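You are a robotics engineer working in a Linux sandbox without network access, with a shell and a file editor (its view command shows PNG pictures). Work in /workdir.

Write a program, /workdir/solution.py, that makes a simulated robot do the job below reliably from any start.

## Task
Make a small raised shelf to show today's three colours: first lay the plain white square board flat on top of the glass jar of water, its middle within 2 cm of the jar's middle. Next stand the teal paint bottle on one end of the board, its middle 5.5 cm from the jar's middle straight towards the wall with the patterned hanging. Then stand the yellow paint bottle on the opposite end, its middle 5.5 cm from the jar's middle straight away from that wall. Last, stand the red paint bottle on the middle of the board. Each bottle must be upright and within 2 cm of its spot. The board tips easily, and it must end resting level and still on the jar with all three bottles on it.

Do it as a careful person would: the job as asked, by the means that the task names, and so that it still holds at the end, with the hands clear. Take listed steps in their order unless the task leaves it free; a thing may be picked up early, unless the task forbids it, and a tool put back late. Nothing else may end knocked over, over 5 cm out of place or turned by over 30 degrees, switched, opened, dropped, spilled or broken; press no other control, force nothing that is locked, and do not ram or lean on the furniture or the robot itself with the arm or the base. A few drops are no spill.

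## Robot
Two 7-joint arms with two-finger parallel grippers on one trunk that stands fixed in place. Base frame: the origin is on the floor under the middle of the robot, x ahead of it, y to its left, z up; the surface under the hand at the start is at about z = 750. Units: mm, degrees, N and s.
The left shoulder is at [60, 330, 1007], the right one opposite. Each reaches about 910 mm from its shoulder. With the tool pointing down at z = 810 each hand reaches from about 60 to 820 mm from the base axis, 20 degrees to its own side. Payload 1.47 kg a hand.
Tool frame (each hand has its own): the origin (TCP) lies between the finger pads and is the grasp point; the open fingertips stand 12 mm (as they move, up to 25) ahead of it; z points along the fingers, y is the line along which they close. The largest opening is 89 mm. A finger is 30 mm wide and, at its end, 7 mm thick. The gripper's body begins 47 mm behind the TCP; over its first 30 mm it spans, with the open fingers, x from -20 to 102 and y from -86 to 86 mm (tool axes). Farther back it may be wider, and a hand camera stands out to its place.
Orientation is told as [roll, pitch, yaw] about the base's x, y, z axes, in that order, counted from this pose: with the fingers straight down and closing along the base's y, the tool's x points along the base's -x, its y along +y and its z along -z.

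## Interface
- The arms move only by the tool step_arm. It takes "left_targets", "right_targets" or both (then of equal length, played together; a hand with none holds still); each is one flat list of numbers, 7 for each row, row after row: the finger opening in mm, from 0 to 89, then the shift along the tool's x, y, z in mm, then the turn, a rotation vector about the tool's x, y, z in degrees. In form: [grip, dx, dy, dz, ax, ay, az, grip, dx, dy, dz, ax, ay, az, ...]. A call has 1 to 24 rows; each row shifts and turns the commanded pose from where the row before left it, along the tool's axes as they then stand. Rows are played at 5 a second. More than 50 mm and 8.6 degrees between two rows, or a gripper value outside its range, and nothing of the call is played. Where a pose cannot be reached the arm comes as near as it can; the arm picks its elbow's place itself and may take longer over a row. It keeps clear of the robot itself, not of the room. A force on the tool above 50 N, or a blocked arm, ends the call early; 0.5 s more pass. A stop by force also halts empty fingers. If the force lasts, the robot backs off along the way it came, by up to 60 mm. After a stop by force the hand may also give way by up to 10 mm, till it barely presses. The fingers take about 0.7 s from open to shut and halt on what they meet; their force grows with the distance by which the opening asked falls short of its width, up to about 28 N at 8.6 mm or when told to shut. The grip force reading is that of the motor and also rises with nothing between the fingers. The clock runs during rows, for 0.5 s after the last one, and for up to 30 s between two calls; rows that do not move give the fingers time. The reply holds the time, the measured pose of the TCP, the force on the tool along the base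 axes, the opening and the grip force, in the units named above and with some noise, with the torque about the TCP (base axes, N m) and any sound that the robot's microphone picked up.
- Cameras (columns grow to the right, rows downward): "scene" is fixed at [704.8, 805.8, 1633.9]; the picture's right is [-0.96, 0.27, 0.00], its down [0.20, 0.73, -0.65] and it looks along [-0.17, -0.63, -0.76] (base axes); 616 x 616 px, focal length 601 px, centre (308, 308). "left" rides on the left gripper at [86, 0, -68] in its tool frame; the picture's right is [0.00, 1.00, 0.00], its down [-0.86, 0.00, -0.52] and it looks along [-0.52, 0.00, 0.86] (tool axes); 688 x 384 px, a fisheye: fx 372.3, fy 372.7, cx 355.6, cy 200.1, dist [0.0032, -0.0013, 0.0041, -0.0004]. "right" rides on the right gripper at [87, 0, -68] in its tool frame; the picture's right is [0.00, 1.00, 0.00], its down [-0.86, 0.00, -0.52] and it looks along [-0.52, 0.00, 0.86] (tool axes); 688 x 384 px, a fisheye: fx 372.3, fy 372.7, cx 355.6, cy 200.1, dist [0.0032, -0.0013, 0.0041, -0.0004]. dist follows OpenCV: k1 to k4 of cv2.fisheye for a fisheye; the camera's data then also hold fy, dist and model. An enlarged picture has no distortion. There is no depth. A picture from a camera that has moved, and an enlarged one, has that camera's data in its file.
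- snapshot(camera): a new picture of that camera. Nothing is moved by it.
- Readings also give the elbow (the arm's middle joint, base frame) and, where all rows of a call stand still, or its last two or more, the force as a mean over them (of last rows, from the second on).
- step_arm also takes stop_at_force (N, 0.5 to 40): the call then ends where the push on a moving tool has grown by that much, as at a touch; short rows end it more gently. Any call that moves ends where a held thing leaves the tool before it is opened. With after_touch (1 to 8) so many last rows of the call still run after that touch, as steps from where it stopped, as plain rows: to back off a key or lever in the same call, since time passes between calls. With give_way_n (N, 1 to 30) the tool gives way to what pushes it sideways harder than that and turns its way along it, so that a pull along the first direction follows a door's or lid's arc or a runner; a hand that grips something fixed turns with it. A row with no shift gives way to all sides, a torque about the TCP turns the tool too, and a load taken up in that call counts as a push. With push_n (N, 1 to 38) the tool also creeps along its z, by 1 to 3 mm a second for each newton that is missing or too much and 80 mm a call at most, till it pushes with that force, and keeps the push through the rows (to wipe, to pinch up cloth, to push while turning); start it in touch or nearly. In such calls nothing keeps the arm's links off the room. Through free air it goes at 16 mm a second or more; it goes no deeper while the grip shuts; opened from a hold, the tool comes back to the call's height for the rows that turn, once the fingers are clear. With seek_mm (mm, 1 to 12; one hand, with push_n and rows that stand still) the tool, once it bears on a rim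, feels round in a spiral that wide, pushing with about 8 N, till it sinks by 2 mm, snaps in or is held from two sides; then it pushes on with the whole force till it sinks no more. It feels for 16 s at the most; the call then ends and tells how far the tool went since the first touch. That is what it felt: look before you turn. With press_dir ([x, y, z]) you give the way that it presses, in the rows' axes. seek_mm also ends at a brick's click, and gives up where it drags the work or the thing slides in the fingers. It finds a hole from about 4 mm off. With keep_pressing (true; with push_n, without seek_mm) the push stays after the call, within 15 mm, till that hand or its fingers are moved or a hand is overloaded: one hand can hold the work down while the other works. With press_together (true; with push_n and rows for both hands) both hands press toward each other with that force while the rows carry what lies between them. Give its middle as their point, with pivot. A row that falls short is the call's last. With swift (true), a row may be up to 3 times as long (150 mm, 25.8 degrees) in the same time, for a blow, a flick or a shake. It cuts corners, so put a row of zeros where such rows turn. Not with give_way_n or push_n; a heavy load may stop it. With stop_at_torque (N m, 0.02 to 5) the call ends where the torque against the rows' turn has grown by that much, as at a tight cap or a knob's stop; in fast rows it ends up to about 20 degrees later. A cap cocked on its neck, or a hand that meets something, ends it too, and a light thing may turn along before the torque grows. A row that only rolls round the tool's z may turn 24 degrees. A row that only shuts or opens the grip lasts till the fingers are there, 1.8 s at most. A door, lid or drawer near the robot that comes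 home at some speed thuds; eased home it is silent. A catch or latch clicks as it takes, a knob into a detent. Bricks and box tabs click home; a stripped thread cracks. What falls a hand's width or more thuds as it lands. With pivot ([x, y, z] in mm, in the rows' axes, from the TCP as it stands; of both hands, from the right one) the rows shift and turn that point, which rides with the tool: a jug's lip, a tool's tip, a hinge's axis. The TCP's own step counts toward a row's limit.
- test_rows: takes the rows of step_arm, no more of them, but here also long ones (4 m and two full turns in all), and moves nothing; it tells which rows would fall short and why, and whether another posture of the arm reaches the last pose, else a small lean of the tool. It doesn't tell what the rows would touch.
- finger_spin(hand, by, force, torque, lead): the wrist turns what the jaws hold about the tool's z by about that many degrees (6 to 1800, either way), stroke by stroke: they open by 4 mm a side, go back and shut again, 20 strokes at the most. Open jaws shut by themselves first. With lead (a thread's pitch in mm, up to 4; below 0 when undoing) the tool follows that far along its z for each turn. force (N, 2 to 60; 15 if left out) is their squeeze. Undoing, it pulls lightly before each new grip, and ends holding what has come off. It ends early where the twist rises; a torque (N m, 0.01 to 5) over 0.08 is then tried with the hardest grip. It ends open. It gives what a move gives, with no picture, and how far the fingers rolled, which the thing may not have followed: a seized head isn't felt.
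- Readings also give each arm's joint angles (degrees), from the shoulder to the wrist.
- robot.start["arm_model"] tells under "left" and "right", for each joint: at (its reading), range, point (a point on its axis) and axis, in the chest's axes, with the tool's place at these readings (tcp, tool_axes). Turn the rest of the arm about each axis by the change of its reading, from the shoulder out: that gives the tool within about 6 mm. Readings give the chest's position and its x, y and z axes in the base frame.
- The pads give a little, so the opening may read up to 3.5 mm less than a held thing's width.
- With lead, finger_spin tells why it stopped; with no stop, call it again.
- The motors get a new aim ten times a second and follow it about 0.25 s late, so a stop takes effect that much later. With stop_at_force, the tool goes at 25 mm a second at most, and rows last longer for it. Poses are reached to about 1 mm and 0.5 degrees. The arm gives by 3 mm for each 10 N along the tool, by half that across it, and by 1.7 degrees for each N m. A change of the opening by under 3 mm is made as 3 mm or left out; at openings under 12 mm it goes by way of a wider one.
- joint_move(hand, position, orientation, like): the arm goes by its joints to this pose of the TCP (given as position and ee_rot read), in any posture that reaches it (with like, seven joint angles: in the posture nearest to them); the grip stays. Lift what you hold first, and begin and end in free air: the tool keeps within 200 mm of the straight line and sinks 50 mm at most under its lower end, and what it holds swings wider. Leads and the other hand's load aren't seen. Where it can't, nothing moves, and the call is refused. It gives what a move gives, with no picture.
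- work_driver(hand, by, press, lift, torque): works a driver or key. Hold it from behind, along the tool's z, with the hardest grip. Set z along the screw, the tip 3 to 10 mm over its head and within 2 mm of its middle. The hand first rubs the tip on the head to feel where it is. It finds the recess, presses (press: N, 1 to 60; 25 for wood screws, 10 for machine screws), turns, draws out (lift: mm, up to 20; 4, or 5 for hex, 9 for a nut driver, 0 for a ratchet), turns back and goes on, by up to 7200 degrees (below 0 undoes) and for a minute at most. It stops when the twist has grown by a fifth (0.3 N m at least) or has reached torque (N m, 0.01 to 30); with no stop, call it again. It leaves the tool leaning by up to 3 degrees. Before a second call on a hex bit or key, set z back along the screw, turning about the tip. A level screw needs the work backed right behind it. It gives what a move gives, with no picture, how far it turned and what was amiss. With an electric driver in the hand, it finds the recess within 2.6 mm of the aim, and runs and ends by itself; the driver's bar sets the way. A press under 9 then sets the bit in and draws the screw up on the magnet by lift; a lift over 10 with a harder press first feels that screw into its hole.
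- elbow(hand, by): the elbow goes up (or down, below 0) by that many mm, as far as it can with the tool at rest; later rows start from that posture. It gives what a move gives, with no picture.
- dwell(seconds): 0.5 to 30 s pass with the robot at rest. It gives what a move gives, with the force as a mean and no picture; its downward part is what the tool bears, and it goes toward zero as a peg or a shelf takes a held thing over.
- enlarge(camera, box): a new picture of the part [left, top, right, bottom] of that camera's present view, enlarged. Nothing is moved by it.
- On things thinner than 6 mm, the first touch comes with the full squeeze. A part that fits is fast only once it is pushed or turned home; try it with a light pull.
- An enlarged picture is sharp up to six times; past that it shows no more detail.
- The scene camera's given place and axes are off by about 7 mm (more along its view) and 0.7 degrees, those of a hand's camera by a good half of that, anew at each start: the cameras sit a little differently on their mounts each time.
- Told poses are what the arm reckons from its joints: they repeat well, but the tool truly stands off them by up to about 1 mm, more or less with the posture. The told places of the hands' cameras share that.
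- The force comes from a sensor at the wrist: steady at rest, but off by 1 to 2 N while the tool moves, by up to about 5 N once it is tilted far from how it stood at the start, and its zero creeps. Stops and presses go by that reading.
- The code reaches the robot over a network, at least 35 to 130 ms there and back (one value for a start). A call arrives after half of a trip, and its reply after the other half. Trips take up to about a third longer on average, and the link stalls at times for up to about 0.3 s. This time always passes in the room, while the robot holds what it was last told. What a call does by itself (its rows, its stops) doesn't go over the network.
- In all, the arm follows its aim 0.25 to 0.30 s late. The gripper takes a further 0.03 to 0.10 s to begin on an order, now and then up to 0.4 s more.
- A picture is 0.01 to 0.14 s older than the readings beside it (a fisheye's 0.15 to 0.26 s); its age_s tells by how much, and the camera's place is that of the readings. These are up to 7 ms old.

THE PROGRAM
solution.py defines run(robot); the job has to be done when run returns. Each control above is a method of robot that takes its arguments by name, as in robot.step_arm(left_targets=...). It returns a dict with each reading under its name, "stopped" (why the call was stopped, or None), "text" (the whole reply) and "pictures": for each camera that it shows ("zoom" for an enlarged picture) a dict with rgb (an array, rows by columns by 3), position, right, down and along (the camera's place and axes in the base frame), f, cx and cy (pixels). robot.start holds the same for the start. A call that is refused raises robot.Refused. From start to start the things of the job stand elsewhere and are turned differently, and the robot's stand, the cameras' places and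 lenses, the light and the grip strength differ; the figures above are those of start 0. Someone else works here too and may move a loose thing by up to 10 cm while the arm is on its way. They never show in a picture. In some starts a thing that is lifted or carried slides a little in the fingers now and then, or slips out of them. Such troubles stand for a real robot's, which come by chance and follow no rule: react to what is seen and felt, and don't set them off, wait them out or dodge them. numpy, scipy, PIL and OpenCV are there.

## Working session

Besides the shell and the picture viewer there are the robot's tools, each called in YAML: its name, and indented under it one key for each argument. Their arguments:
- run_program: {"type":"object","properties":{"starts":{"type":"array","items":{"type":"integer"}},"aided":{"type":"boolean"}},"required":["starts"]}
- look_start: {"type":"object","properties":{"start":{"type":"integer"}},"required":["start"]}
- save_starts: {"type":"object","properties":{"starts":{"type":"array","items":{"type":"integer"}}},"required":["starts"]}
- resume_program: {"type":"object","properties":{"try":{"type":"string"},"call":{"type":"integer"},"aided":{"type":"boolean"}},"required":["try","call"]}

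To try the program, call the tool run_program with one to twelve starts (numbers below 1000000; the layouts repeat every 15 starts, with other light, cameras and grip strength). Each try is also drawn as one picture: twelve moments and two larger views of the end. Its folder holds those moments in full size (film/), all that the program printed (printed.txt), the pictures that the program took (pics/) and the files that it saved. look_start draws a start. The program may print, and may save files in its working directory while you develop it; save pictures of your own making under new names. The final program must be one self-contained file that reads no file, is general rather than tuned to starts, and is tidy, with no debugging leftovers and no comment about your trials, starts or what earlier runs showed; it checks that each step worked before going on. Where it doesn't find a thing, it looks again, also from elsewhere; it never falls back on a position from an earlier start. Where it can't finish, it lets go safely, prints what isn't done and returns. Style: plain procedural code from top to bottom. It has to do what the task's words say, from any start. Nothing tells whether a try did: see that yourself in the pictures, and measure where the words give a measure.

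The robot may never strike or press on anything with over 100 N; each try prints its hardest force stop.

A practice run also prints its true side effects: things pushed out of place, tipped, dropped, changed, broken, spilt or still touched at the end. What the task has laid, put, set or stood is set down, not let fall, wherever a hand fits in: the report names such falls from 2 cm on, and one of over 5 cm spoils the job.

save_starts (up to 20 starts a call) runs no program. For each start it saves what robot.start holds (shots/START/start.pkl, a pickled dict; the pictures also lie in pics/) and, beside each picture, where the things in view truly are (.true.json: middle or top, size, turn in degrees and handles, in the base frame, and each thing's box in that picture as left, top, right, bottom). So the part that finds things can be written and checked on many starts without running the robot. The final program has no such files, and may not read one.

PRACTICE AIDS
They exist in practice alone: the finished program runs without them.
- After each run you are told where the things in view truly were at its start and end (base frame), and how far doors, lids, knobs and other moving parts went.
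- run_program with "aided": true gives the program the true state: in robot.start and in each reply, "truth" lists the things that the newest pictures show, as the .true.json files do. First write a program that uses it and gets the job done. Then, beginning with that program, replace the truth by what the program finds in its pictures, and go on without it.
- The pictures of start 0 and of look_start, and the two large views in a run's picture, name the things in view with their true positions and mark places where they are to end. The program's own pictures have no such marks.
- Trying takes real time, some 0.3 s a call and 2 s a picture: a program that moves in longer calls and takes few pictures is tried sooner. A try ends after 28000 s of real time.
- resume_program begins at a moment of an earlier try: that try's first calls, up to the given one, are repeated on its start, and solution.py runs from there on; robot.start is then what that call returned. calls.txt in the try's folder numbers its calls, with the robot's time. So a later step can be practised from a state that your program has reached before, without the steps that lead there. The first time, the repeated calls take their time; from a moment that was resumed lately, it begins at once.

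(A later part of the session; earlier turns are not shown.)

```bash
cd /workdir && ls && wc -l src/*.py && cat src/a_head.py src/b_arm.py
```

```text
build.sh
dev
pics
runs
shots
solution.py
src
src_v0
src_v1
src_v2
src_v3
src_v4
src_v5
src_v6
start0
   89 src/a_head.py
  332 src/b_arm.py
  208 src/c_cam.py
  124 src/d_map.py
  297 src/e_find.py
  110 src/f_look.py
  276 src/g_board.py
  360 src/h_bottle.py
   97 src/i_run.py
 1893 total
"""Lay the white board on the water jar and stand three paint bottles on it.

The board is wider than the jaws, so it is slid part way over a free edge of
the table and pinched by its faces.  Units: mm, degrees, N; base frame.
"""
from itertools import combinations, product
from types import SimpleNamespace

import cv2
import numpy as np
from scipy import ndimage
from scipy.optimize import least_squares
from scipy.spatial.transform import Rotation

HANDS = ("left", "right")
SIDE = {"left": 1, "right": -1}
UP = np.array([0.0, 0.0, 1.0])
FINGERS_DOWN = np.diag([-1.0, 1.0, -1.0])

TABLE_Z = 750.0
BOARD_HALF, BOARD_THICK = 75.0, 4.0
JAR_RADIUS, JAR_HEIGHT = 38.0, 92.0
BOTTLE_RADIUS, BOTTLE_HEIGHT = 16.5, 98.0
BOARD_Z = TABLE_Z + BOARD_THICK / 2
SHELF_Z = TABLE_Z + JAR_HEIGHT + BOARD_THICK
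CANVAS_Z, CLUTTER_Z = TABLE_Z + 15.0, TABLE_Z + 45.0

# How far from the jar's middle, towards the wall, each thing belongs.
SPOTS = {"board": 0.0, "teal": 55.0, "yellow": -55.0, "red": 0.0}
# The teal bottle stands alone at first. These few millimetres keep the board well from tipping then.
LEEWAY = {"board": -5.0, "teal": -7.0, "yellow": -1.0, "red": -4.0}

world = SimpleNamespace()


class Trouble(Exception):
    """A step did not work; the text says which."""


# ---------------------------------------------------------------- geometry

def unit(v):
    return v / (np.linalg.norm(v, axis=-1, keepdims=True) + 1e-12)


def heading(angle):
    return np.array([np.cos(np.radians(angle)), np.sin(np.radians(angle)), 0.0])


def bearing(v):
    return np.degrees(np.arctan2(v[1], v[0]))


def at_height(p, z):
    return np.array([p[0], p[1], z], float)


def apart(a, b):
    return float(np.hypot(a[0] - b[0], a[1] - b[1]))


def lean_of(axis):
    return np.degrees(np.arccos(np.clip(axis[2], -1, 1)))


def turn(axis, angle):
    return Rotation.from_euler(axis, angle, degrees=True).as_matrix()


def righting(axis):
    """The shortest turn that sets this axis upright."""
    return Rotation.from_rotvec(unit(np.cross(axis, UP)) * lean_of(axis), degrees=True).as_matrix()


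def aim(yaw, tilt, roll):
    """Tool axes with the fingers leaning by tilt towards yaw; roll 180 puts the camera on top."""
    return turn("z", yaw) @ turn("y", -tilt) @ FINGERS_DOWN @ turn("z", roll)


def moved(pose, way):
    return pose[0] + way, pose[1]


def between(a, b, share):
    """The pose that lies this share of the way from pose a to pose b."""
    swing = Rotation.from_matrix(np.swapaxes(a[1], -1, -2) @ b[1]).as_rotvec()
    return a[0] + (b[0] - a[0]) * share, a[1] @ Rotation.from_rotvec(swing * share).as_matrix()


# ---------------------------------------------------------------- model of the arms

def forward(hand, joints):
    """Tool places, tool axes, joint points and joint axes for rows of joint angles."""
    model = world.arm_model[hand]
    rot = np.tile(np.array(world.reading["chest axes"], float).T, (len(joints), 1, 1))
    shift = np.tile(np.array(world.reading["chest position"], float), (len(joints), 1))
    points, axes = [], []
    for axis, point, angle in zip(unit(np.array(model["axis"])), np.array(model["point"]),
                                  np.radians(joints - model["at"]).T):
        points.append(rot @ point + shift)
        axes.append(rot @ axis)
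        step = Rotation.from_rotvec(np.outer(angle, axis)).as_matrix()
        shift = points[-1] - rot @ step @ point
        rot = rot @ step
    return (rot @ np.array(model["tcp"]) + shift, rot @ np.array(model["tool_axes"]).T,
            np.stack(points, 1), np.stack(axes, 1))


def inverse(hand, places, rots, joints, rounds):
    """Joint angles near the given ones that reach the poses, and which of them do."""
    low, high = np.array(world.arm_model[hand]["range"]).T + [[3], [-3]]
    for left in range(rounds, -1, -1):
        place, rot, points, axes = forward(hand, joints)
        miss = np.hstack([(places - place) / 300, Rotation.from_matrix(rots @ rot.transpose(0, 2, 1)).as_rotvec()])
        if left == 0:
            return joints, np.linalg.norm(miss, axis=1) < 0.01
        jacobian = np.concatenate([np.cross(axes, place[:, None] - points) / 300, axes], 2).transpose(0, 2, 1)
        ease = 0.08 * (left > 2) * ((low + high - 2 * joints) / (high - low)) ** 5
        miss -= (jacobian @ ease[..., None])[..., 0]
        pull = np.linalg.solve(jacobian @ jacobian.transpose(0, 2, 1) + 1e-3 * np.eye(6), miss[..., None])
        step = np.degrees((jacobian.transpose(0, 2, 1) @ pull)[..., 0] + ease)
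        step *= np.minimum(1, 25 / (np.abs(step).max(1, keepdims=True) + 1e-9))
        joints = np.clip(joints + step, low, high)


def tip_length(opening):
    """How far the fingertips stand ahead of the TCP."""
    return np.interp(opening, [0, 25, 50, 70, 89], [25, 25, 23, 19, 12])


def hand_spheres(opening):
    """Spheres (x, y, z, radius) in the tool frame that cover the gripper; the first 16 are the finger ends."""
    tip, pad = tip_length(opening), opening / 2
    spheres = [(x, s * (pad + r), tip - back, r) for s in (-1, 1) for x in (-10, 10)
               for back, r in ((5, 4.5), (15, 6), (27, 7), (39, 7))]
    for s in (-1, 1):
        spheres += [(0, s * (pad + 13), tip - 52, 14), (0, s * (pad + 28), tip - 75, 15),
                    (0, s * 34, -66, 21), (0, s * 24, -92, 30)]
    spheres += [(0, 0, -66, 21), (0, 0, -122, 45), (0, 0, -165, 48), (-36, 0, -102, 26),
                (87, 0, -78, 24), (60, 0, -108, 14)]
    return np.array(spheres, float)


def arm_spheres(hand, joints, opening):
    """Centres and radii of spheres over the gripper, the wrist, the forearm and the elbow, in this order."""
    place, rot, points, axes = forward(hand, joints)
    gripper = hand_spheres(opening)
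    elbow, wrist = points[:, 3], points[:, 4]
    forearm = axes[:, 4] * ((elbow - wrist) * axes[:, 4]).sum(1, keepdims=True)
    links = [place - 205 * rot[..., 2], place - 245 * rot[..., 2]]
    links += [wrist + share * forearm for share in (0, 0.2, 0.4, 0.6, 0.8, 1)] + [elbow, points[:, 2]]
    centres = np.concatenate([place[:, None] + gripper[:, :3] @ rot.transpose(0, 2, 1), np.stack(links, 1)], 1)
    return centres, np.r_[gripper[:, 3], 50, 50, np.full(8, 62.0)]


def post_gap(points, place, radius, top):
    """Distance from points to an upright cylinder."""
    out = np.hypot(points[..., 0] - place[0], points[..., 1] - place[1]) - radius
    over = points[..., 2] - top
    return np.where(out > 0, np.hypot(out, np.maximum(over, 0)), np.maximum(out, over))


def clearance(hand, joints, opening, posts, touching=False, clutter_z=CLUTTER_Z):
    """Least gap between the arm and the room, the robot and the posts; the links need more, the fingers less."""
    centres, radii = arm_spheres(hand, joints, opening)
    x, y, z = np.moveaxis(centres, -1, 0)
    gap = surface_gap(centres, clutter_z)
    if touching:
        gap[:, :16] = 1e3
    for post in posts:
        gap = np.minimum(gap, post_gap(centres, *post))
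    plate = np.linalg.norm(np.maximum([np.abs(x - 20) - 150, np.abs(y) - 465, z - 742], 0), axis=0)
    gap = np.minimum(gap, np.minimum(plate, post_gap(centres, (-70, 0), 25, 2000)))
    for name in HANDS:
        part = slice(0, -4 if name == hand else None)
        gap[:, part] = np.minimum(gap[:, part], post_gap(centres[:, part], shoulder(name), 70, 1075))
    other = other_hand(hand)
    for centre, radius in zip(*spheres_now(other, 0 if world.held and world.held.hand == other else 16)):
        gap = np.minimum(gap, np.linalg.norm(centres - centre, axis=-1) - radius - 15 * (radius > 10))
    return ((gap - radii - 20 * (radii > 49)) * np.where(radii < 10, 2, 1)).min(1)


def spheres_now(hand, first=0):
    centres, radii = arm_spheres(hand, joints_of(hand)[None], world.reading[hand + "_width"])
    return centres[0, first:], radii[first:]


def shoulder(hand):
    return np.array(world.arm_model[hand]["point"][0]) + world.reading["chest position"]


def other_hand(hand):
    return HANDS[1 - HANDS.index(hand)]


def standing_posts(but=None):
    """The jar, the shelf and the bottles, as upright cylinders (place, radius, top)."""
    posts = [(foot + axis * height, BOTTLE_RADIUS, foot[2] + axis[2] * BOTTLE_HEIGHT + (1 - axis[2]) * BOTTLE_RADIUS)
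             for paint, (foot, axis) in world.bottles.items() if paint != but
             for height in ((0,) if lean_of(axis) < 10 else (12, 49, 86))]
    if world.jar is not None:
        posts.append((world.jar, JAR_RADIUS, TABLE_Z + JAR_HEIGHT))
    if world.shelf is not None:
        posts.append((world.shelf[:3], BOARD_HALF * 2 ** 0.5, SHELF_Z))
    return posts


def rank_routes(hand, routes, opening, posts, joints=None, **allowance):
    """Try each route (a list of tool poses) from several postures.

    Returns (cost, route number, first joints, last joints) for those that are clear, the best first.
    When the same trouble keeps coming up, the costs are shuffled a little so that other ways get their turn.
    """
    if joints is None:
        seeds = [joints_of(hand)] + [
            np.array([SIDE[hand] * swing, lean, -SIDE[hand] * swing, 100, twist, bend, spin])
            for (swing, lean), (twist, bend), spin
            in product([(0, 10), (70, -30), (-70, 50)], [(0, 60), (90, 40), (-90, 40)], [-100, 100])]
    else:
        seeds = [joints]
    if not routes:
        return []
    places, rots = (np.array([[pose[part] for pose in route] for route in routes]) for part in (0, 1))
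    in_reach = np.linalg.norm(places - 215 * rots[..., 2] - shoulder(hand), axis=-1).max(1) < 800
    if not in_reach.any():
        return []
    number = np.repeat(np.flatnonzero(in_reach), len(seeds))
    first = now = np.tile(seeds, (in_reach.sum(), 1))
    low, high = np.array(world.arm_model[hand]["range"]).T
    gap, slack, strain = (np.full(len(now), value) for value in (1e3, 1e3, 0.0))
    stages = [(0, 1.0)] + [(k, share) for k in range(1, len(routes[0])) for share in (0.25, 0.5, 0.75, 1.0)]
    for k, share in stages:
        ends = [(places[number, end], rots[number, end]) for end in (max(k - 1, 0), k)]
        new, good = inverse(hand, *between(*ends, share), now, 8 if k else 40)
        if k:
            good &= np.abs(new - now).max(1) < 70
        else:
            first = new
        gap = np.minimum(gap, clearance(hand, new, opening, posts, **allowance))
        slack = np.minimum(slack, np.minimum(np.minimum(new - low, high - new).min(1), new[:, 3] - 38))
        points = forward(hand, new)[2]
        strain = np.maximum(strain, np.maximum(1150 - points[:, 3, 2], 0) / 150
                            + np.maximum(12 - np.abs(new[:, 5]), 0) / 15)
        good &= (gap > 4) & (slack > -8)
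        number, first, now, gap, slack, strain = (v[good] for v in (number, first, new, gap, slack, strain))
        if not len(number):
            return []
    cost = (40 / (np.minimum(gap, 50) + 3) + np.maximum(25 - slack, 0) / 10 + strain
            + np.abs(first - joints_of(hand)).sum(1) / 400 + world.variety * world.dice.random(len(gap)))
    return [(cost[i], number[i], first[i], now[i]) for i in np.argsort(cost)]


# ---------------------------------------------------------------- moving

def note(reply):
    world.reading.update(reply)
    return reply


def joints_of(hand):
    return np.array(world.reading[hand + "_joint angles"], float)


def pose_of(hand):
    rot = Rotation.from_euler("xyz", world.reading[hand + "_ee_rot"], degrees=True).as_matrix()
    return np.array(world.reading[hand + "_position"], float), rot @ FINGERS_DOWN


def rows_through(hand, poses, step, swing=7.0):
    """Rows that lead straight from pose to pose, beginning where the hand stands."""
    rows, last = [], pose_of(hand)
    for pose in poses:
        way = pose[0] - last[0]
        twist = Rotation.from_matrix(last[1].T @ pose[1]).as_rotvec(degrees=True)
        count = int(max(np.linalg.norm(way) / step, np.linalg.norm(twist) / swing)) + 1
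        for k in range(count):
            rows.append([world.opening[hand], *between(last, pose, k / count)[1].T @ way / count, *twist / count])
        last = pose
    return rows


def targets(hand, rows):
    return {hand + "_targets": [float(value) for row in rows for value in row]}


def glide(hand, poses, step=35.0, **options):
    """Move straight through the poses; returns why the move stopped early, or None."""
    rows = rows_through(hand, poses, step) + [[world.opening[hand]] + [0] * 6]
    for start in range(0, len(rows), 24):
        reply = note(world.robot.step_arm(**targets(hand, rows[start:start + 24]), **options))
        if reply["stopped"]:
            return reply["stopped"]
    return None


def shift(hand, way, step=25.0, **options):
    return glide(hand, [moved(pose_of(hand), way)], step, **options)


def approach(hand, poses, force):
    """Move slowly through the poses, ready to stop at a touch; tells whether the hand got through."""
    for pose in poses:
        last = None
        while glide(hand, [pose], 15, stop_at_force=force):
            print('  touch', (pose_of(hand)[0] - pose[0]).round(1), world.reading[hand + "_wrist_force"])  # DBG
            if last is not None and np.linalg.norm(pose_of(hand)[0] - last) < 5:
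                return False
            last = pose_of(hand)[0]
    return True


def feel_down(hand, height, force):
    """Lower the hand till it bears on something, which is expected with the TCP at this height."""
    last = None
    for _ in range(5):
        if not shift(hand, (height - 8 - pose_of(hand)[0][2]) * UP, 2.0, stop_at_force=force):
            return False
        now = pose_of(hand)[0][2]
        print('  felt', round(now - height, 1), world.reading[hand + "_wrist_force"])  # DBG
        if now < height + 3 or (last is not None and last - now < 1.5):
            return True
        last = now
    return False


def set_fingers(hand, *openings):
    """Go through these openings, one row each, and return the width that is reached."""
    if openings == (world.opening[hand],):
        return world.reading[hand + "_width"]
    world.opening[hand] = openings[-1]
    rows = [[opening] + [0] * 6 for opening in openings + openings[-1:]]
    note(world.robot.step_arm(**targets(hand, rows)))
    return world.reading[hand + "_width"]


def can_glide(hand, poses):
    rows = rows_through(hand, poses, 400.0, 60.0)
    return "fall short" not in world.robot.test_rows(**targets(hand, rows))["text"]


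def swing_to(hand, pose, joints):
    """Go by the joints to a pose in free air, if the way there is clear."""
    way = np.linspace(joints_of(hand), joints, 24)
    gaps = clearance(hand, way, world.opening[hand], standing_posts())
    if gaps.min() < min(25, gaps[0] - 2, gaps[-1] - 2):
        return False
    orientation = Rotation.from_matrix(pose[1] @ FINGERS_DOWN).as_euler("xyz", degrees=True)
    try:
        note(world.robot.joint_move(hand=hand, position=pose[0].tolist(), orientation=orientation.tolist(),
                                    like=joints.tolist()))
    except world.robot.Refused as e:
        print('refused', e)  # DBG
        return False
    return np.linalg.norm(pose_of(hand)[0] - pose[0]) < 10


def enter_route(hand, routes, ranking):
    """Bring the hand to the head of the best route that the robot can follow; returns its number."""
    for attempt in range(2):
        tried = []
        for _, number, joints, _ in ranking:
            if len(tried) == 8:
                break
            if any(number == n and np.abs(joints - q).max() < 30 for n, q in tried):
                continue
            tried.append((number, joints))
            route = routes[number]
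            if swing_to(hand, route[0], joints) and (len(route) == 1 or can_glide(hand, route[1:])):
                print('enter', hand, number, np.round(joints), 'tries', attempt, len(tried))  # DBG
                return number
        if attempt == 0 and ranking:
            park(hand, by_detour=False)
    return None


def park(hand, by_detour=True):
    """Fold the hand away, high up before its own shoulder."""
    place = at_height(shoulder(hand), 1090) + [290, 90 * SIDE[hand], 0]
    if np.linalg.norm(pose_of(hand)[0] - place) < 20:
        return
    routes = [[(place, aim(15 * SIDE[hand], 10, roll))] for roll in (90, 135, 180, 225, 270)]
    for _ in range(3 if by_detour else 1):
        for _, number, joints, _ in rank_routes(hand, routes, world.opening[hand], standing_posts())[:20]:
            if swing_to(hand, routes[number][0], joints):
                return
        here = pose_of(hand)[0]
        shift(hand, 70 * UP + 0.2 * (place - here), stop_at_force=15)


def take_hold(hand, name, point, direction):
    """Note a point and a direction of the held thing in the tool's frame."""
    place, rot = pose_of(hand)
    world.held = SimpleNamespace(hand=hand, name=name, point=(point - place) @ rot, direction=direction @ rot)


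def held_thing(hand):
    place, rot = pose_of(hand)
    return place + rot @ world.held.point, rot @ world.held.direction


def check_hold(hand):
    if world.reading[hand + "_width"] < (1.5 if world.held.name == "board" else 18):
        name, world.held = world.held.name, None
        raise Trouble(f"the {name} slipped out of the fingers")


def carry(hand, poses, step, **options):
    stopped = glide(hand, poses, step, **options)
    if stopped:
        print('carry stopped', stopped, world.reading[hand + "_width"], pose_of(hand)[0], world.reading["clock"])  # DBG
        rest()
    check_hold(hand)
    if stopped:
        raise Trouble(f"the {world.held.name} could not be carried on")


def let_go(hand, *openings):
    set_fingers(hand, *openings)
    world.held = None
```

```bash
cd /workdir && cat src/f_look.py src/h_bottle.py
```

```text
# ---------------------------------------------------------------- looking

SURVEY = [((370, 300, 1230), (400, 250, 750), 180), ((640, 260, 1230), (720, 230, 750), 180),
          ((480, 30, 1230), (560, 100, 750), 100), ((300, 330, 1200), (650, 200, 750), 25),
          ((380, 120, 1180), (1000, 120, 880), 0), ((400, 320, 1130), (1000, 200, 880), 5)]


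def survey(extra):
    """Look over the table and the wall with both hands, from places shifted by extra; returns the views."""
    views = []
    for hand in HANDS:
        park(hand)
    for hand in HANDS:
        mirror = np.array([1.0, SIDE[hand], 1.0])
        set_fingers(hand, 89)
        for eye, target, spin in SURVEY:
            routes = [[view_pose(hand, mirror * eye + extra, mirror * target + 3 * extra, SIDE[hand] * spin + more)]
                      for more in (0, -15, 15)]
            if enter_route(hand, routes, rank_routes(hand, routes, 89, standing_posts())) is not None:
                rest()
                views.append(snap(hand))
        if world.jar is not None:
            watch(hand, at_height(world.jar, SHELF_Z), 25, world.leftward)
            rest()
            views.append(snap(hand))
        park(hand)
    return views


def rest():
    note(world.robot.dwell(seconds=0.5))


def hidden_share(hand, eye, place, paint):
    """How much of a bottle's room around the place the other arm and the other bottles hide from this eye."""
    centres, radii = map(np.concatenate, zip(spheres_now(other_hand(hand)), bottle_spheres(paint)))
    ways = place + np.array(list(product((-15, 15), (-15, 15), (-40, -15, 15, 40)))) - eye
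    along = (centres - eye) @ unit(ways).T
    near = ((centres - eye) ** 2).sum(1)[:, None] - along ** 2 < radii[:, None] ** 2
    return (near & (along < np.linalg.norm(ways, axis=1))).any(0).mean()


def watch(hand, place, slope, along=UP, paint=None):
    """Bring the hand's camera to where it looks down on the place at this slope, at best along the given line."""
    offset, axes = world.mount[hand]
    routes, costs = [], []
    for yaw, spin in product(range(0, 360, 20), (0, 90, 180, 270)):
        camera = aim(yaw, 90 - slope, spin)
        eye, rot = place - (330 + slope) * camera[:, 2], camera @ axes.T
        routes.append([(eye - rot @ offset, rot)])
        costs.append(6 * hidden_share(hand, eye, place, paint) - 1.5 * abs(heading(yaw) @ along))
    posts = [(foot, radius + 40, top + 30) for foot, radius, top in standing_posts()]
    enter_route(hand, routes, sorted(rank_routes(hand, routes, 89, posts), key=lambda r: r[0] + costs[r[1]]))
    set_fingers(hand, 89)


def glance(place, half=170):
    """New views of the place from every camera that faces it."""
    rest()
    views = zoom_on(place, half)
    for hand in HANDS:
        tcp, rot = pose_of(hand)
        offset, axes = world.mount[hand]
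        way = (place - tcp - rot @ offset) @ rot @ axes
        if np.linalg.norm(way) < 700 and abs(way[0]) < 1.2 * way[2] and abs(way[1]) < 0.7 * way[2]:
            views.append(snap(hand))
    dbg_views(views)  # DBG
    return views


def need(found, name):
    if found is None:
        raise Trouble(f"the {name} was not found")
    return found


def locate_things(views):
    """Find the jar, the board and the three bottles anywhere in these views."""
    world.board = None if world.shelf is None else fit_shelf(views)
    if world.board is None:
        world.board = need(find_board(views, (BOARD_Z, SHELF_Z - BOARD_THICK / 2)), "board")
    world.shelf = world.board if world.board[2] > CLUTTER_Z else None
    world.jar = need(find_jar([behind_board(view, world.board) for view in views], world.shelf), "jar")
    found = {paint: find_bottle(views, paint) for paint in PAINTS}
    world.bottles = {paint: bottle for paint, bottle in found.items() if bottle is not None}
    for paint, bottle in found.items():
        need(bottle, paint + " bottle")
    dbg_state()  # DBG
    map_clutter(views)


def study_room():
    """Calibrate the cameras, find the wall and the table's edges, and locate the things."""
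    views = []
    for extra in ((0, 0, 0), (-30, 50, 0), (-30, -50, 0)):
        earlier, views = views, survey(np.array(extra))
        rest()
        world.scene = snap("scene")
        try:
            if world.corner is None:
                points = calibrate(earlier + views + [world.scene])
                world.wallward, world.wall_distance = need(find_wall(points), "wall with the hanging")
                map_table(earlier + views)
            locate_things(views)
            return
        except Trouble as trouble:
            print(f"Looking again: {trouble}.")
    raise Trouble("the things could not be found from anywhere")


# ---------------------------------------------------------------- the bottles

BOTTLE_OPENING, RELEASE_OPENING = 62, 42
# Grips on a standing bottle: the height on it, how far ahead of the TCP the pads take it, and a cost.
GRIPS = [(54, 5, 0.0), (62, 14, 0.6), (94, 6, 2.5)]
# Grips on a lying bottle: the height on it, whether the fingers point to the cap or to the foot, and a cost.
LYING_GRIPS = [(50, -1, 0.0), (30, -1, 1.5), (35, 1, 0.0), (20, 1, 1.0)]
# A bottle that has slid to the very fingertips hangs this far below the TCP.
LONGEST_HANG = 125.0
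# The height of a bottle's foot while it passes from hand to hand.
OFFER_Z = SHELF_Z + 80


def standing_grips(hand, foot, axis):
    """Grips on a bottle that stands or is held out, as (kind, tilt, cost, opening, tool pose)."""
    grips, tilts = [], range(25, 116 if world.held else 71, 15)
    for (height, ahead, cost), tilt, side in product(GRIPS, tilts, range(-75, 76, 15)):
        rot = righting(axis).T @ aim(bearing(foot - shoulder(hand)) + side, tilt, 180)
        grips.append((height, tilt, cost, BOTTLE_OPENING, (foot + height * axis - ahead * rot[:, 2], rot)))
    return grips


def lying_grips(foot, axis, crowded):
    """Grips across a lying bottle, tilted along it.

    To gain reach they may be rolled round it or, with no other bottle beside it, askew so that it turns.
    """
    kinds = [(0, 0), (-22, 0), (22, 0)] + [(0, skew) for skew in (-45, -25, 25, 45) if not crowded]
    grips = []
    for (roll, skew), (height, way, cost), tilt, camera in product(kinds, LYING_GRIPS, (10, 25, 40, 55), (0, 180)):
        rolling, along = Rotation.from_rotvec(roll * axis, degrees=True).as_matrix(), turn("z", skew) @ axis
        rot, down = rolling @ aim(bearing(way * along), tilt, camera), rolling @ -UP
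        corner = 15 * rot[:, 0] * np.sign(rot[:, 0] @ down)
        tips = (foot + height * axis - (corner @ along) * min(tilt / 40, 1) * along
                + (9 - abs(roll) / 4 - corner @ down) * down)
        grips.append(((roll, skew), (tilt, height), cost + abs(roll) / 3 + abs(skew) / 2.5, 46 + 0.8 * abs(skew),
                      (tips - tip_length(33) * rot[:, 2], rot)))
    return grips


def neighbours(paint):
    """The other bottles that stand or lie beside this one, the nearest first."""
    middles = {name: foot + BOTTLE_HEIGHT / 2 * axis for name, (foot, axis) in world.bottles.items()}
    near = [name for name, middle in middles.items() if middle[2] < SHELF_Z and apart(middle, middles[paint]) < 170]
    return sorted(set(near) - {paint}, key=lambda name: apart(middles[name], middles[paint]))


def as_gripped(pose, foot, axis):
    """The foot and the axis of a bottle once the pads have closed on it and turned it square to them."""
    across, height = pose[1][:, 1], (pose[0] + 15 * pose[1][:, 2] - foot) @ axis
    square = unit(axis - (axis @ across) * across)
    foot = foot + height * (axis - square)
    return foot + ((pose[0] - foot) @ across) * across, square


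def pick_route(hand, paint, grip):
    """The poses over the bottle, before it, at it, and with it lifted clear of what stands near."""
    foot, axis = world.bottles[paint]
    near = [top for place, radius, top in standing_posts(paint) if apart(place, foot) < radius + 150]
    clear = max(near + [CLUTTER_Z]) + (LONGEST_HANG if axis[2] > 0.7 else 80)
    before = moved(grip, -55 * grip[1][:, 2])
    hover = at_height(before[0] - 25 * grip[1][:, 2], foot[2] + 80 + 90 * axis[2])
    lifted = at_height(grip[0] + 15 * unit(shoulder(hand) - foot), max(clear, grip[0][2] + 40))
    return [(hover, grip[1]), before, grip, (lifted, grip[1])]


def resting_pose(pose, foot, axis, spot, twist=0.0):
    """The tool pose that stands a bottle, held like this, on the spot and turned by twist.

    Held out at OFFER_Z, the bottle leans as far as it takes to keep the fingers from pointing up.
    """
    if spot[2] == OFFER_Z:
        axis = unit(axis - max(axis @ pose[1][:, 2], 0) * pose[1][:, 2])
    swing = turn("z", twist) @ righting(axis)
    return spot + swing @ (pose[0] - foot), swing @ pose[1]


def passing_height(start, end, paint, least_top):
    """How high the TCP has to be for the held bottle to pass over whatever stands by the way."""
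    line = np.linspace(start, end, 20)
    tops = [top for place, radius, top in standing_posts(paint)
            if np.linalg.norm((line - place)[:, :2], axis=1).min() < radius + 45]
    return max(tops + [least_top]) + LONGEST_HANG


def rank_sets(hand, pose, foot, axis, spot, paint, joints):
    """Ways to carry the bottle from this pose to the spot, to set it down and to draw back, the best first.

    They are told as (cost, route). The bottle first rises straight up, clear of what it has to pass.
    The way over the table top is preferred to one across the open bay.
    """
    if spot[2] != OFFER_Z and axis @ pose[1][:, 2] > 0:
        return []
    depth, width = table_axes(spot)
    vias = [(foot + spot) / 2]
    if table_axes(foot)[1] < 0 and depth < world.bay_depth + 60:
        vias = np.linspace(table_point(world.bay_depth + 60, max(width, 90)), vias[0], 3)
    for number, via in enumerate(vias):
        risen = at_height(pose[0], max(pose[0][2], passing_height(foot, via, paint, TABLE_Z))), pose[1]
        height = max(passing_height(end, via, paint, max(CLUTTER_Z + 20, spot[2] - 70)) for end in (foot, spot)) + 5
        routes = []
        for twist in range(-165, 166, 15):
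            passing = resting_pose(pose, foot, axis, at_height(via, spot[2]), twist / 2)
            rested = resting_pose(pose, foot, axis, spot, twist)
            back = moved(rested, -55 * rested[1][:, 2])
            routes.append([pose, risen, *((at_height(place, height), rot) for place, rot in (passing, rested)),
                           rested, back, moved(back, 70 * UP)])
        ranking = rank_routes(hand, routes, RELEASE_OPENING, standing_posts(paint), joints, touching=True)
        if ranking:
            return [(cost + number, routes[k]) for cost, k, _, _ in ranking]
    return []


def rank_picks(paint, hands):
    """Ways to pick the bottle up, the best first; grips of a kind that has missed it cost more."""
    foot, axis = world.bottles[paint]
    stands, picks = lean_of(axis) < 65, []
    for hand in hands:
        grips = standing_grips(hand, foot, axis) if stands else lying_grips(foot, axis, neighbours(paint))
        routes, taken = [pick_route(hand, paint, grip[-1]) for grip in grips], []
        for cost, number, first, last in rank_routes(hand, routes, BOTTLE_OPENING, standing_posts(paint), touching=True,
                                                     clutter_z=CLUTTER_Z if stands else CANVAS_Z + 5):
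            kind, tilt, extra, opening, _ = grips[number]
            alike = [joints for other, joints in taken if other == (kind, tilt)]
            if len(alike) < 3 and all(np.abs(first - joints).max() > 40 for joints in alike):
                taken.append(((kind, tilt), first))
                picks.append(SimpleNamespace(
                    cost=cost + extra + 4 * world.misses.count((paint, kind)), hand=hand, kind=kind,
                    opening=opening, route=routes[number], first=first, last=last))
    return sorted(picks, key=lambda pick: pick.cost)


def goals_for(paint, start, its_turn):
    """Where a bottle may be taken, as (cost, spot): the shelf in its turn, the free table, or the other hand."""
    places = table_point(*np.mgrid[80:450:20, 80:600:20].reshape(2, -1))
    free = (cell_value(world.to_clutter, places) > 55) & (np.linalg.norm((places - start)[:, :2], axis=1) > 60)
    for place, radius, _ in standing_posts(paint):
        free &= post_gap(places, place, radius, 2000) > 65
    spots = []
    for place in sorted(places[free], key=lambda place: max(apart(place, shoulder(hand)) for hand in HANDS)):
        if len(spots) < 4 and all(apart(place, spot) > 100 for spot in spots):
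            spots.append(place)
    return [(0, aim_of(paint))] * its_turn + [(10, at_height(spot, z)) for z in (TABLE_Z, OFFER_Z) for spot in spots]


def best_pick(paint, goals):
    """The pick that leads on best to one of the goals; or None."""
    picks, least, best = rank_picks(paint, HANDS)[:60], np.inf, None
    for (extra, spot), pick in product(goals, picks):
        if extra + pick.cost + 2 < least:
            grip, lifted = pick.route[2:]
            foot, axis = as_gripped(grip, *world.bottles[paint])
            ways = rank_sets(pick.hand, lifted, foot + lifted[0] - grip[0], axis, spot, paint, pick.last)
            if ways and extra + pick.cost + ways[0][0] < least:
                least, best = extra + pick.cost + ways[0][0], pick
                best.spot = spot  # DBG
    if best: print('plan', paint, best.hand, best.kind, round(lean_of(-best.route[2][1][:, 2])), round(least, 1), best.spot)  # DBG
    return best


def seek_bottle(hand, paint):
    """Look aslant at where the bottle was, and find it near there."""
    place = world.bottles[paint][0] + 40 * UP
    watch(hand, place, 45, paint=paint)
    world.bottles[paint] = need(find_bottle(glance(place, 220), paint, place), paint + " bottle")
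    dbg_state()  # DBG


def reach_bottle(paint, pick):
    """Follow the route to the bottle, correcting it by sight, and grip; tells whether the fingers hold it."""
    hand, (foot, axis) = pick.hand, world.bottles[paint]
    for pose in pick.route[1:3]:
        rest()
        error = np.zeros(3) if world.held else confirm_bottle([snap(hand)], paint, foot, axis)
        if error is None:
            return False
        world.bottles[paint] = foot + error, axis
        dbg_state()  # DBG
        if not approach(hand, [moved(pose, error)], 4):
            if np.linalg.norm(pose_of(hand)[0] - pick.route[2][0] - error) > 5:
                return False
            shift(hand, 1.5 * UP)
    return 22 < set_fingers(hand, pick.opening - 12, 0, 0, 0) < 35


def pick_bottle(paint, pick):
    """Grip the bottle where it rests or in the other hand, and lift it; tells whether the hand holds it."""
    hand, (hover, before, grip, lifted) = pick.hand, pick.route
    set_fingers(hand, pick.opening)
    need(enter_route(hand, [pick.route], [(0, 0, pick.first, None)]), f"way to the {paint} bottle")
    if not reach_bottle(paint, pick):
        print('miss', world.reading[hand + "_width"])  # DBG
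        set_fingers(hand, 45, pick.opening)
        if np.linalg.norm(pose_of(hand)[0] - grip[0]) < 45:
            world.misses.append((paint, pick.kind))
            shift(hand, before[0] - grip[0], 15)
        glide(hand, [moved(hover, 40 * UP)], 15)
        return False
    print('grip', world.reading[hand + "_width"], world.reading["clock"])  # DBG
    if world.held:
        giver = world.held.hand
        let_go(giver, 42, 55)
        shift(giver, -75 * pose_of(giver)[1][:, 2], 15)
        park(giver)
    world.taken_from = pick.route if grip[0][2] < OFFER_Z else None
    take_hold(hand, paint + " bottle", *as_gripped(pose_of(hand), *world.bottles.pop(paint)))
    carry(hand, [moved(pose_of(hand), lifted[0] - grip[0])], 25)
    return True


def carry_bottle(hand, paint, goals):
    """Carry the held bottle over the best of the goals, have the other hand watch, and return that spot."""
    ways = [(extra + cost, route, spot) for extra, spot in goals
            for cost, route in rank_sets(hand, pose_of(hand), *held_thing(hand), spot, paint, joints_of(hand))[:6]]
    for _, route, spot in sorted(ways, key=lambda way: way[0]):
        if can_glide(hand, route[1:]):
            print('carry', round(_, 1), spot)  # DBG
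            carry(hand, route[1:5 if spot[2] == OFFER_Z else 4], 35)
            watch(other_hand(hand), spot + 65 * UP, 22, pose_of(hand)[1][:, 1])
            return spot
    raise Trouble(f"there is no way on with the {paint} bottle")


def measure_held_bottle(hand, paint):
    """See how the bottle sits in the fingers, if need be from other sides; returns the views."""
    for slope in (None, 35, 10):
        foot, axis = held_thing(hand)
        middle = foot + BOTTLE_HEIGHT / 2 * axis
        if slope:
            watch(other_hand(hand), middle, slope)
        views = glance(middle, 220)
        check_hold(hand)
        bottle = fit_held_bottle(views, paint, pose_of(hand), foot, axis)
        if bottle is not None:
            dbg_bottle(paint, *bottle)  # DBG
            take_hold(hand, paint + " bottle", *bottle)
            return views
    raise Trouble(f"the {paint} bottle can't be seen in the hand")


def hand_over(giver, paint):
    """Have the other hand try to take the bottle that this one holds out."""
    measure_held_bottle(giver, paint)
    world.bottles[paint] = held_thing(giver)
    picks = rank_picks(paint, [other_hand(giver)])
    print('takes', [(p.kind, round(p.cost, 1)) for p in picks[:5]])  # DBG
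    if not picks or not pick_bottle(paint, picks[0]):
        park(other_hand(giver))
        del world.bottles[paint]


def check_row(views):
    """Check that the board lies level on the jar and that the bottles which were stood on it are still there."""
    measure_shelf(views)
    for paint, (foot, axis) in world.bottles.items():
        if foot[2] > CLUTTER_Z:
            unhidden = [behind_spheres(view, *bottle_spheres(paint)) for view in views]
            need(confirm_bottle(unhidden, paint, foot, axis, 0.45, 15), f"{paint} bottle on the board")


def release_bottle(hand, paint, route):
    """Let go of the standing bottle and draw back along the route; tells whether the bottle stayed behind.

    The tab of its lid can hang on a pad's upper edge, so the fingers sink a little and open as far as there is room.
    """
    width, held = world.reading[hand + "_width"], world.held
    wider = [opening for opening in (47, 52, 58)
             if rank_routes(hand, [route], opening + 2, standing_posts(), joints_of(hand), touching=True)]
    world.bottles[paint] = held_thing(hand)
    let_go(hand, width + 6)
    if pose_of(hand)[0][2] > world.bottles[paint][0][2] + 45:
        shift(hand, -3 * UP)
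    set_fingers(hand, width + 9, width + 13, *wider)
    print('release', width, wider, world.reading[hand + "_wrist_force"])  # DBG
    glide(hand, route[1:], 15)
    if set_fingers(hand, 14, 14, 14) < 20:
        return True
    print('came along', world.reading[hand + "_width"])  # DBG
    del world.bottles[paint]
    world.held = held
    set_fingers(hand, 0)
    return False


def stand_bottle(hand, paint, spot):
    """Straighten the held bottle by sight, lower it till the spot bears it, let go and draw back.

    Tells whether it did; there may be no room for the hand, as the bottle turns out to be held.
    """
    for _ in range(6):
        views = measure_held_bottle(hand, paint)
        if spot[2] == SHELF_Z:
            check_row(views)
        now = pose_of(hand)
        rested = resting_pose(now, *held_thing(hand), spot)
        level = at_height(rested[0], max(now[0][2], rested[0][2] + 10)), rested[1]
        back = moved(rested, -55 * rested[1][:, 2])
        route = [now, level, rested, back, moved(back, 70 * UP)]
        if not rank_routes(hand, [route], RELEASE_OPENING - 4, standing_posts(), joints_of(hand), touching=True):
            print('no room')  # DBG
            carry(hand, [(at_height(now[0], max(now[0][2], rested[0][2] + 60)), now[1])], 15)
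            return False
        glide(hand, [level, moved(rested, 10 * UP)], 10, stop_at_force=2.5)
        check_hold(hand)
        swing = np.degrees(Rotation.from_matrix(now[1].T @ rested[1]).magnitude())
        settled = now[0][2] < rested[0][2] + 20 and apart(now[0], rested[0]) < 9 and swing < 6
        if settled and feel_down(hand, rested[0][2], 1):
            check_hold(hand)
            return release_bottle(hand, paint, route[2:])
    raise Trouble(f"the {paint} bottle did not come to rest")


def inspect_shelf(hand):
    """Look across the row, and note where the board and the bottles on it are."""
    middle = at_height(world.jar, SHELF_Z + 30)
    watch(hand, middle, 25, world.leftward)
    views = glance(middle, 220)
    measure_shelf(views)
    for paint, (foot, _) in world.bottles.items():
        if foot[2] > CLUTTER_Z:
            world.bottles[paint] = need(find_bottle(views, paint, foot), paint + " bottle")
    dbg_state()  # DBG


def deliver_bottle(paint, goals):
    """Stand the held bottle on one of the goals, if need be by way of the other hand, and see how it stands."""
    for _ in range(6):
        hand, helper = world.held.hand, other_hand(world.held.hand)
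        spot = carry_bottle(hand, paint, goals)
        if spot[2] == OFFER_Z:
            hand_over(hand, paint)
        elif stand_bottle(hand, paint, spot):
            park(hand)
            if spot[2] == SHELF_Z:
                inspect_shelf(helper)
            else:
                seek_bottle(helper, paint)
            park(helper)
            return
        else:
            park(helper)
        goals = [(cost + 6 * (place is spot), place) for cost, place in goals]
    raise Trouble(f"the {paint} bottle could not be set down")


def place_bottle(paint):
    """One step towards having the bottle on the shelf; if it can't be picked, a bottle beside it is moved away."""
    for name in [paint] + neighbours(paint):
        goals = goals_for(name, world.bottles[paint][0], name == paint)
        pick = best_pick(name, goals)
        if pick:
            break
    else:
        raise Trouble(f"no hand can move the {paint} bottle")
    if pick_bottle(name, pick):
        deliver_bottle(name, goals)
    else:
        seek_bottle(pick.hand, name)
```

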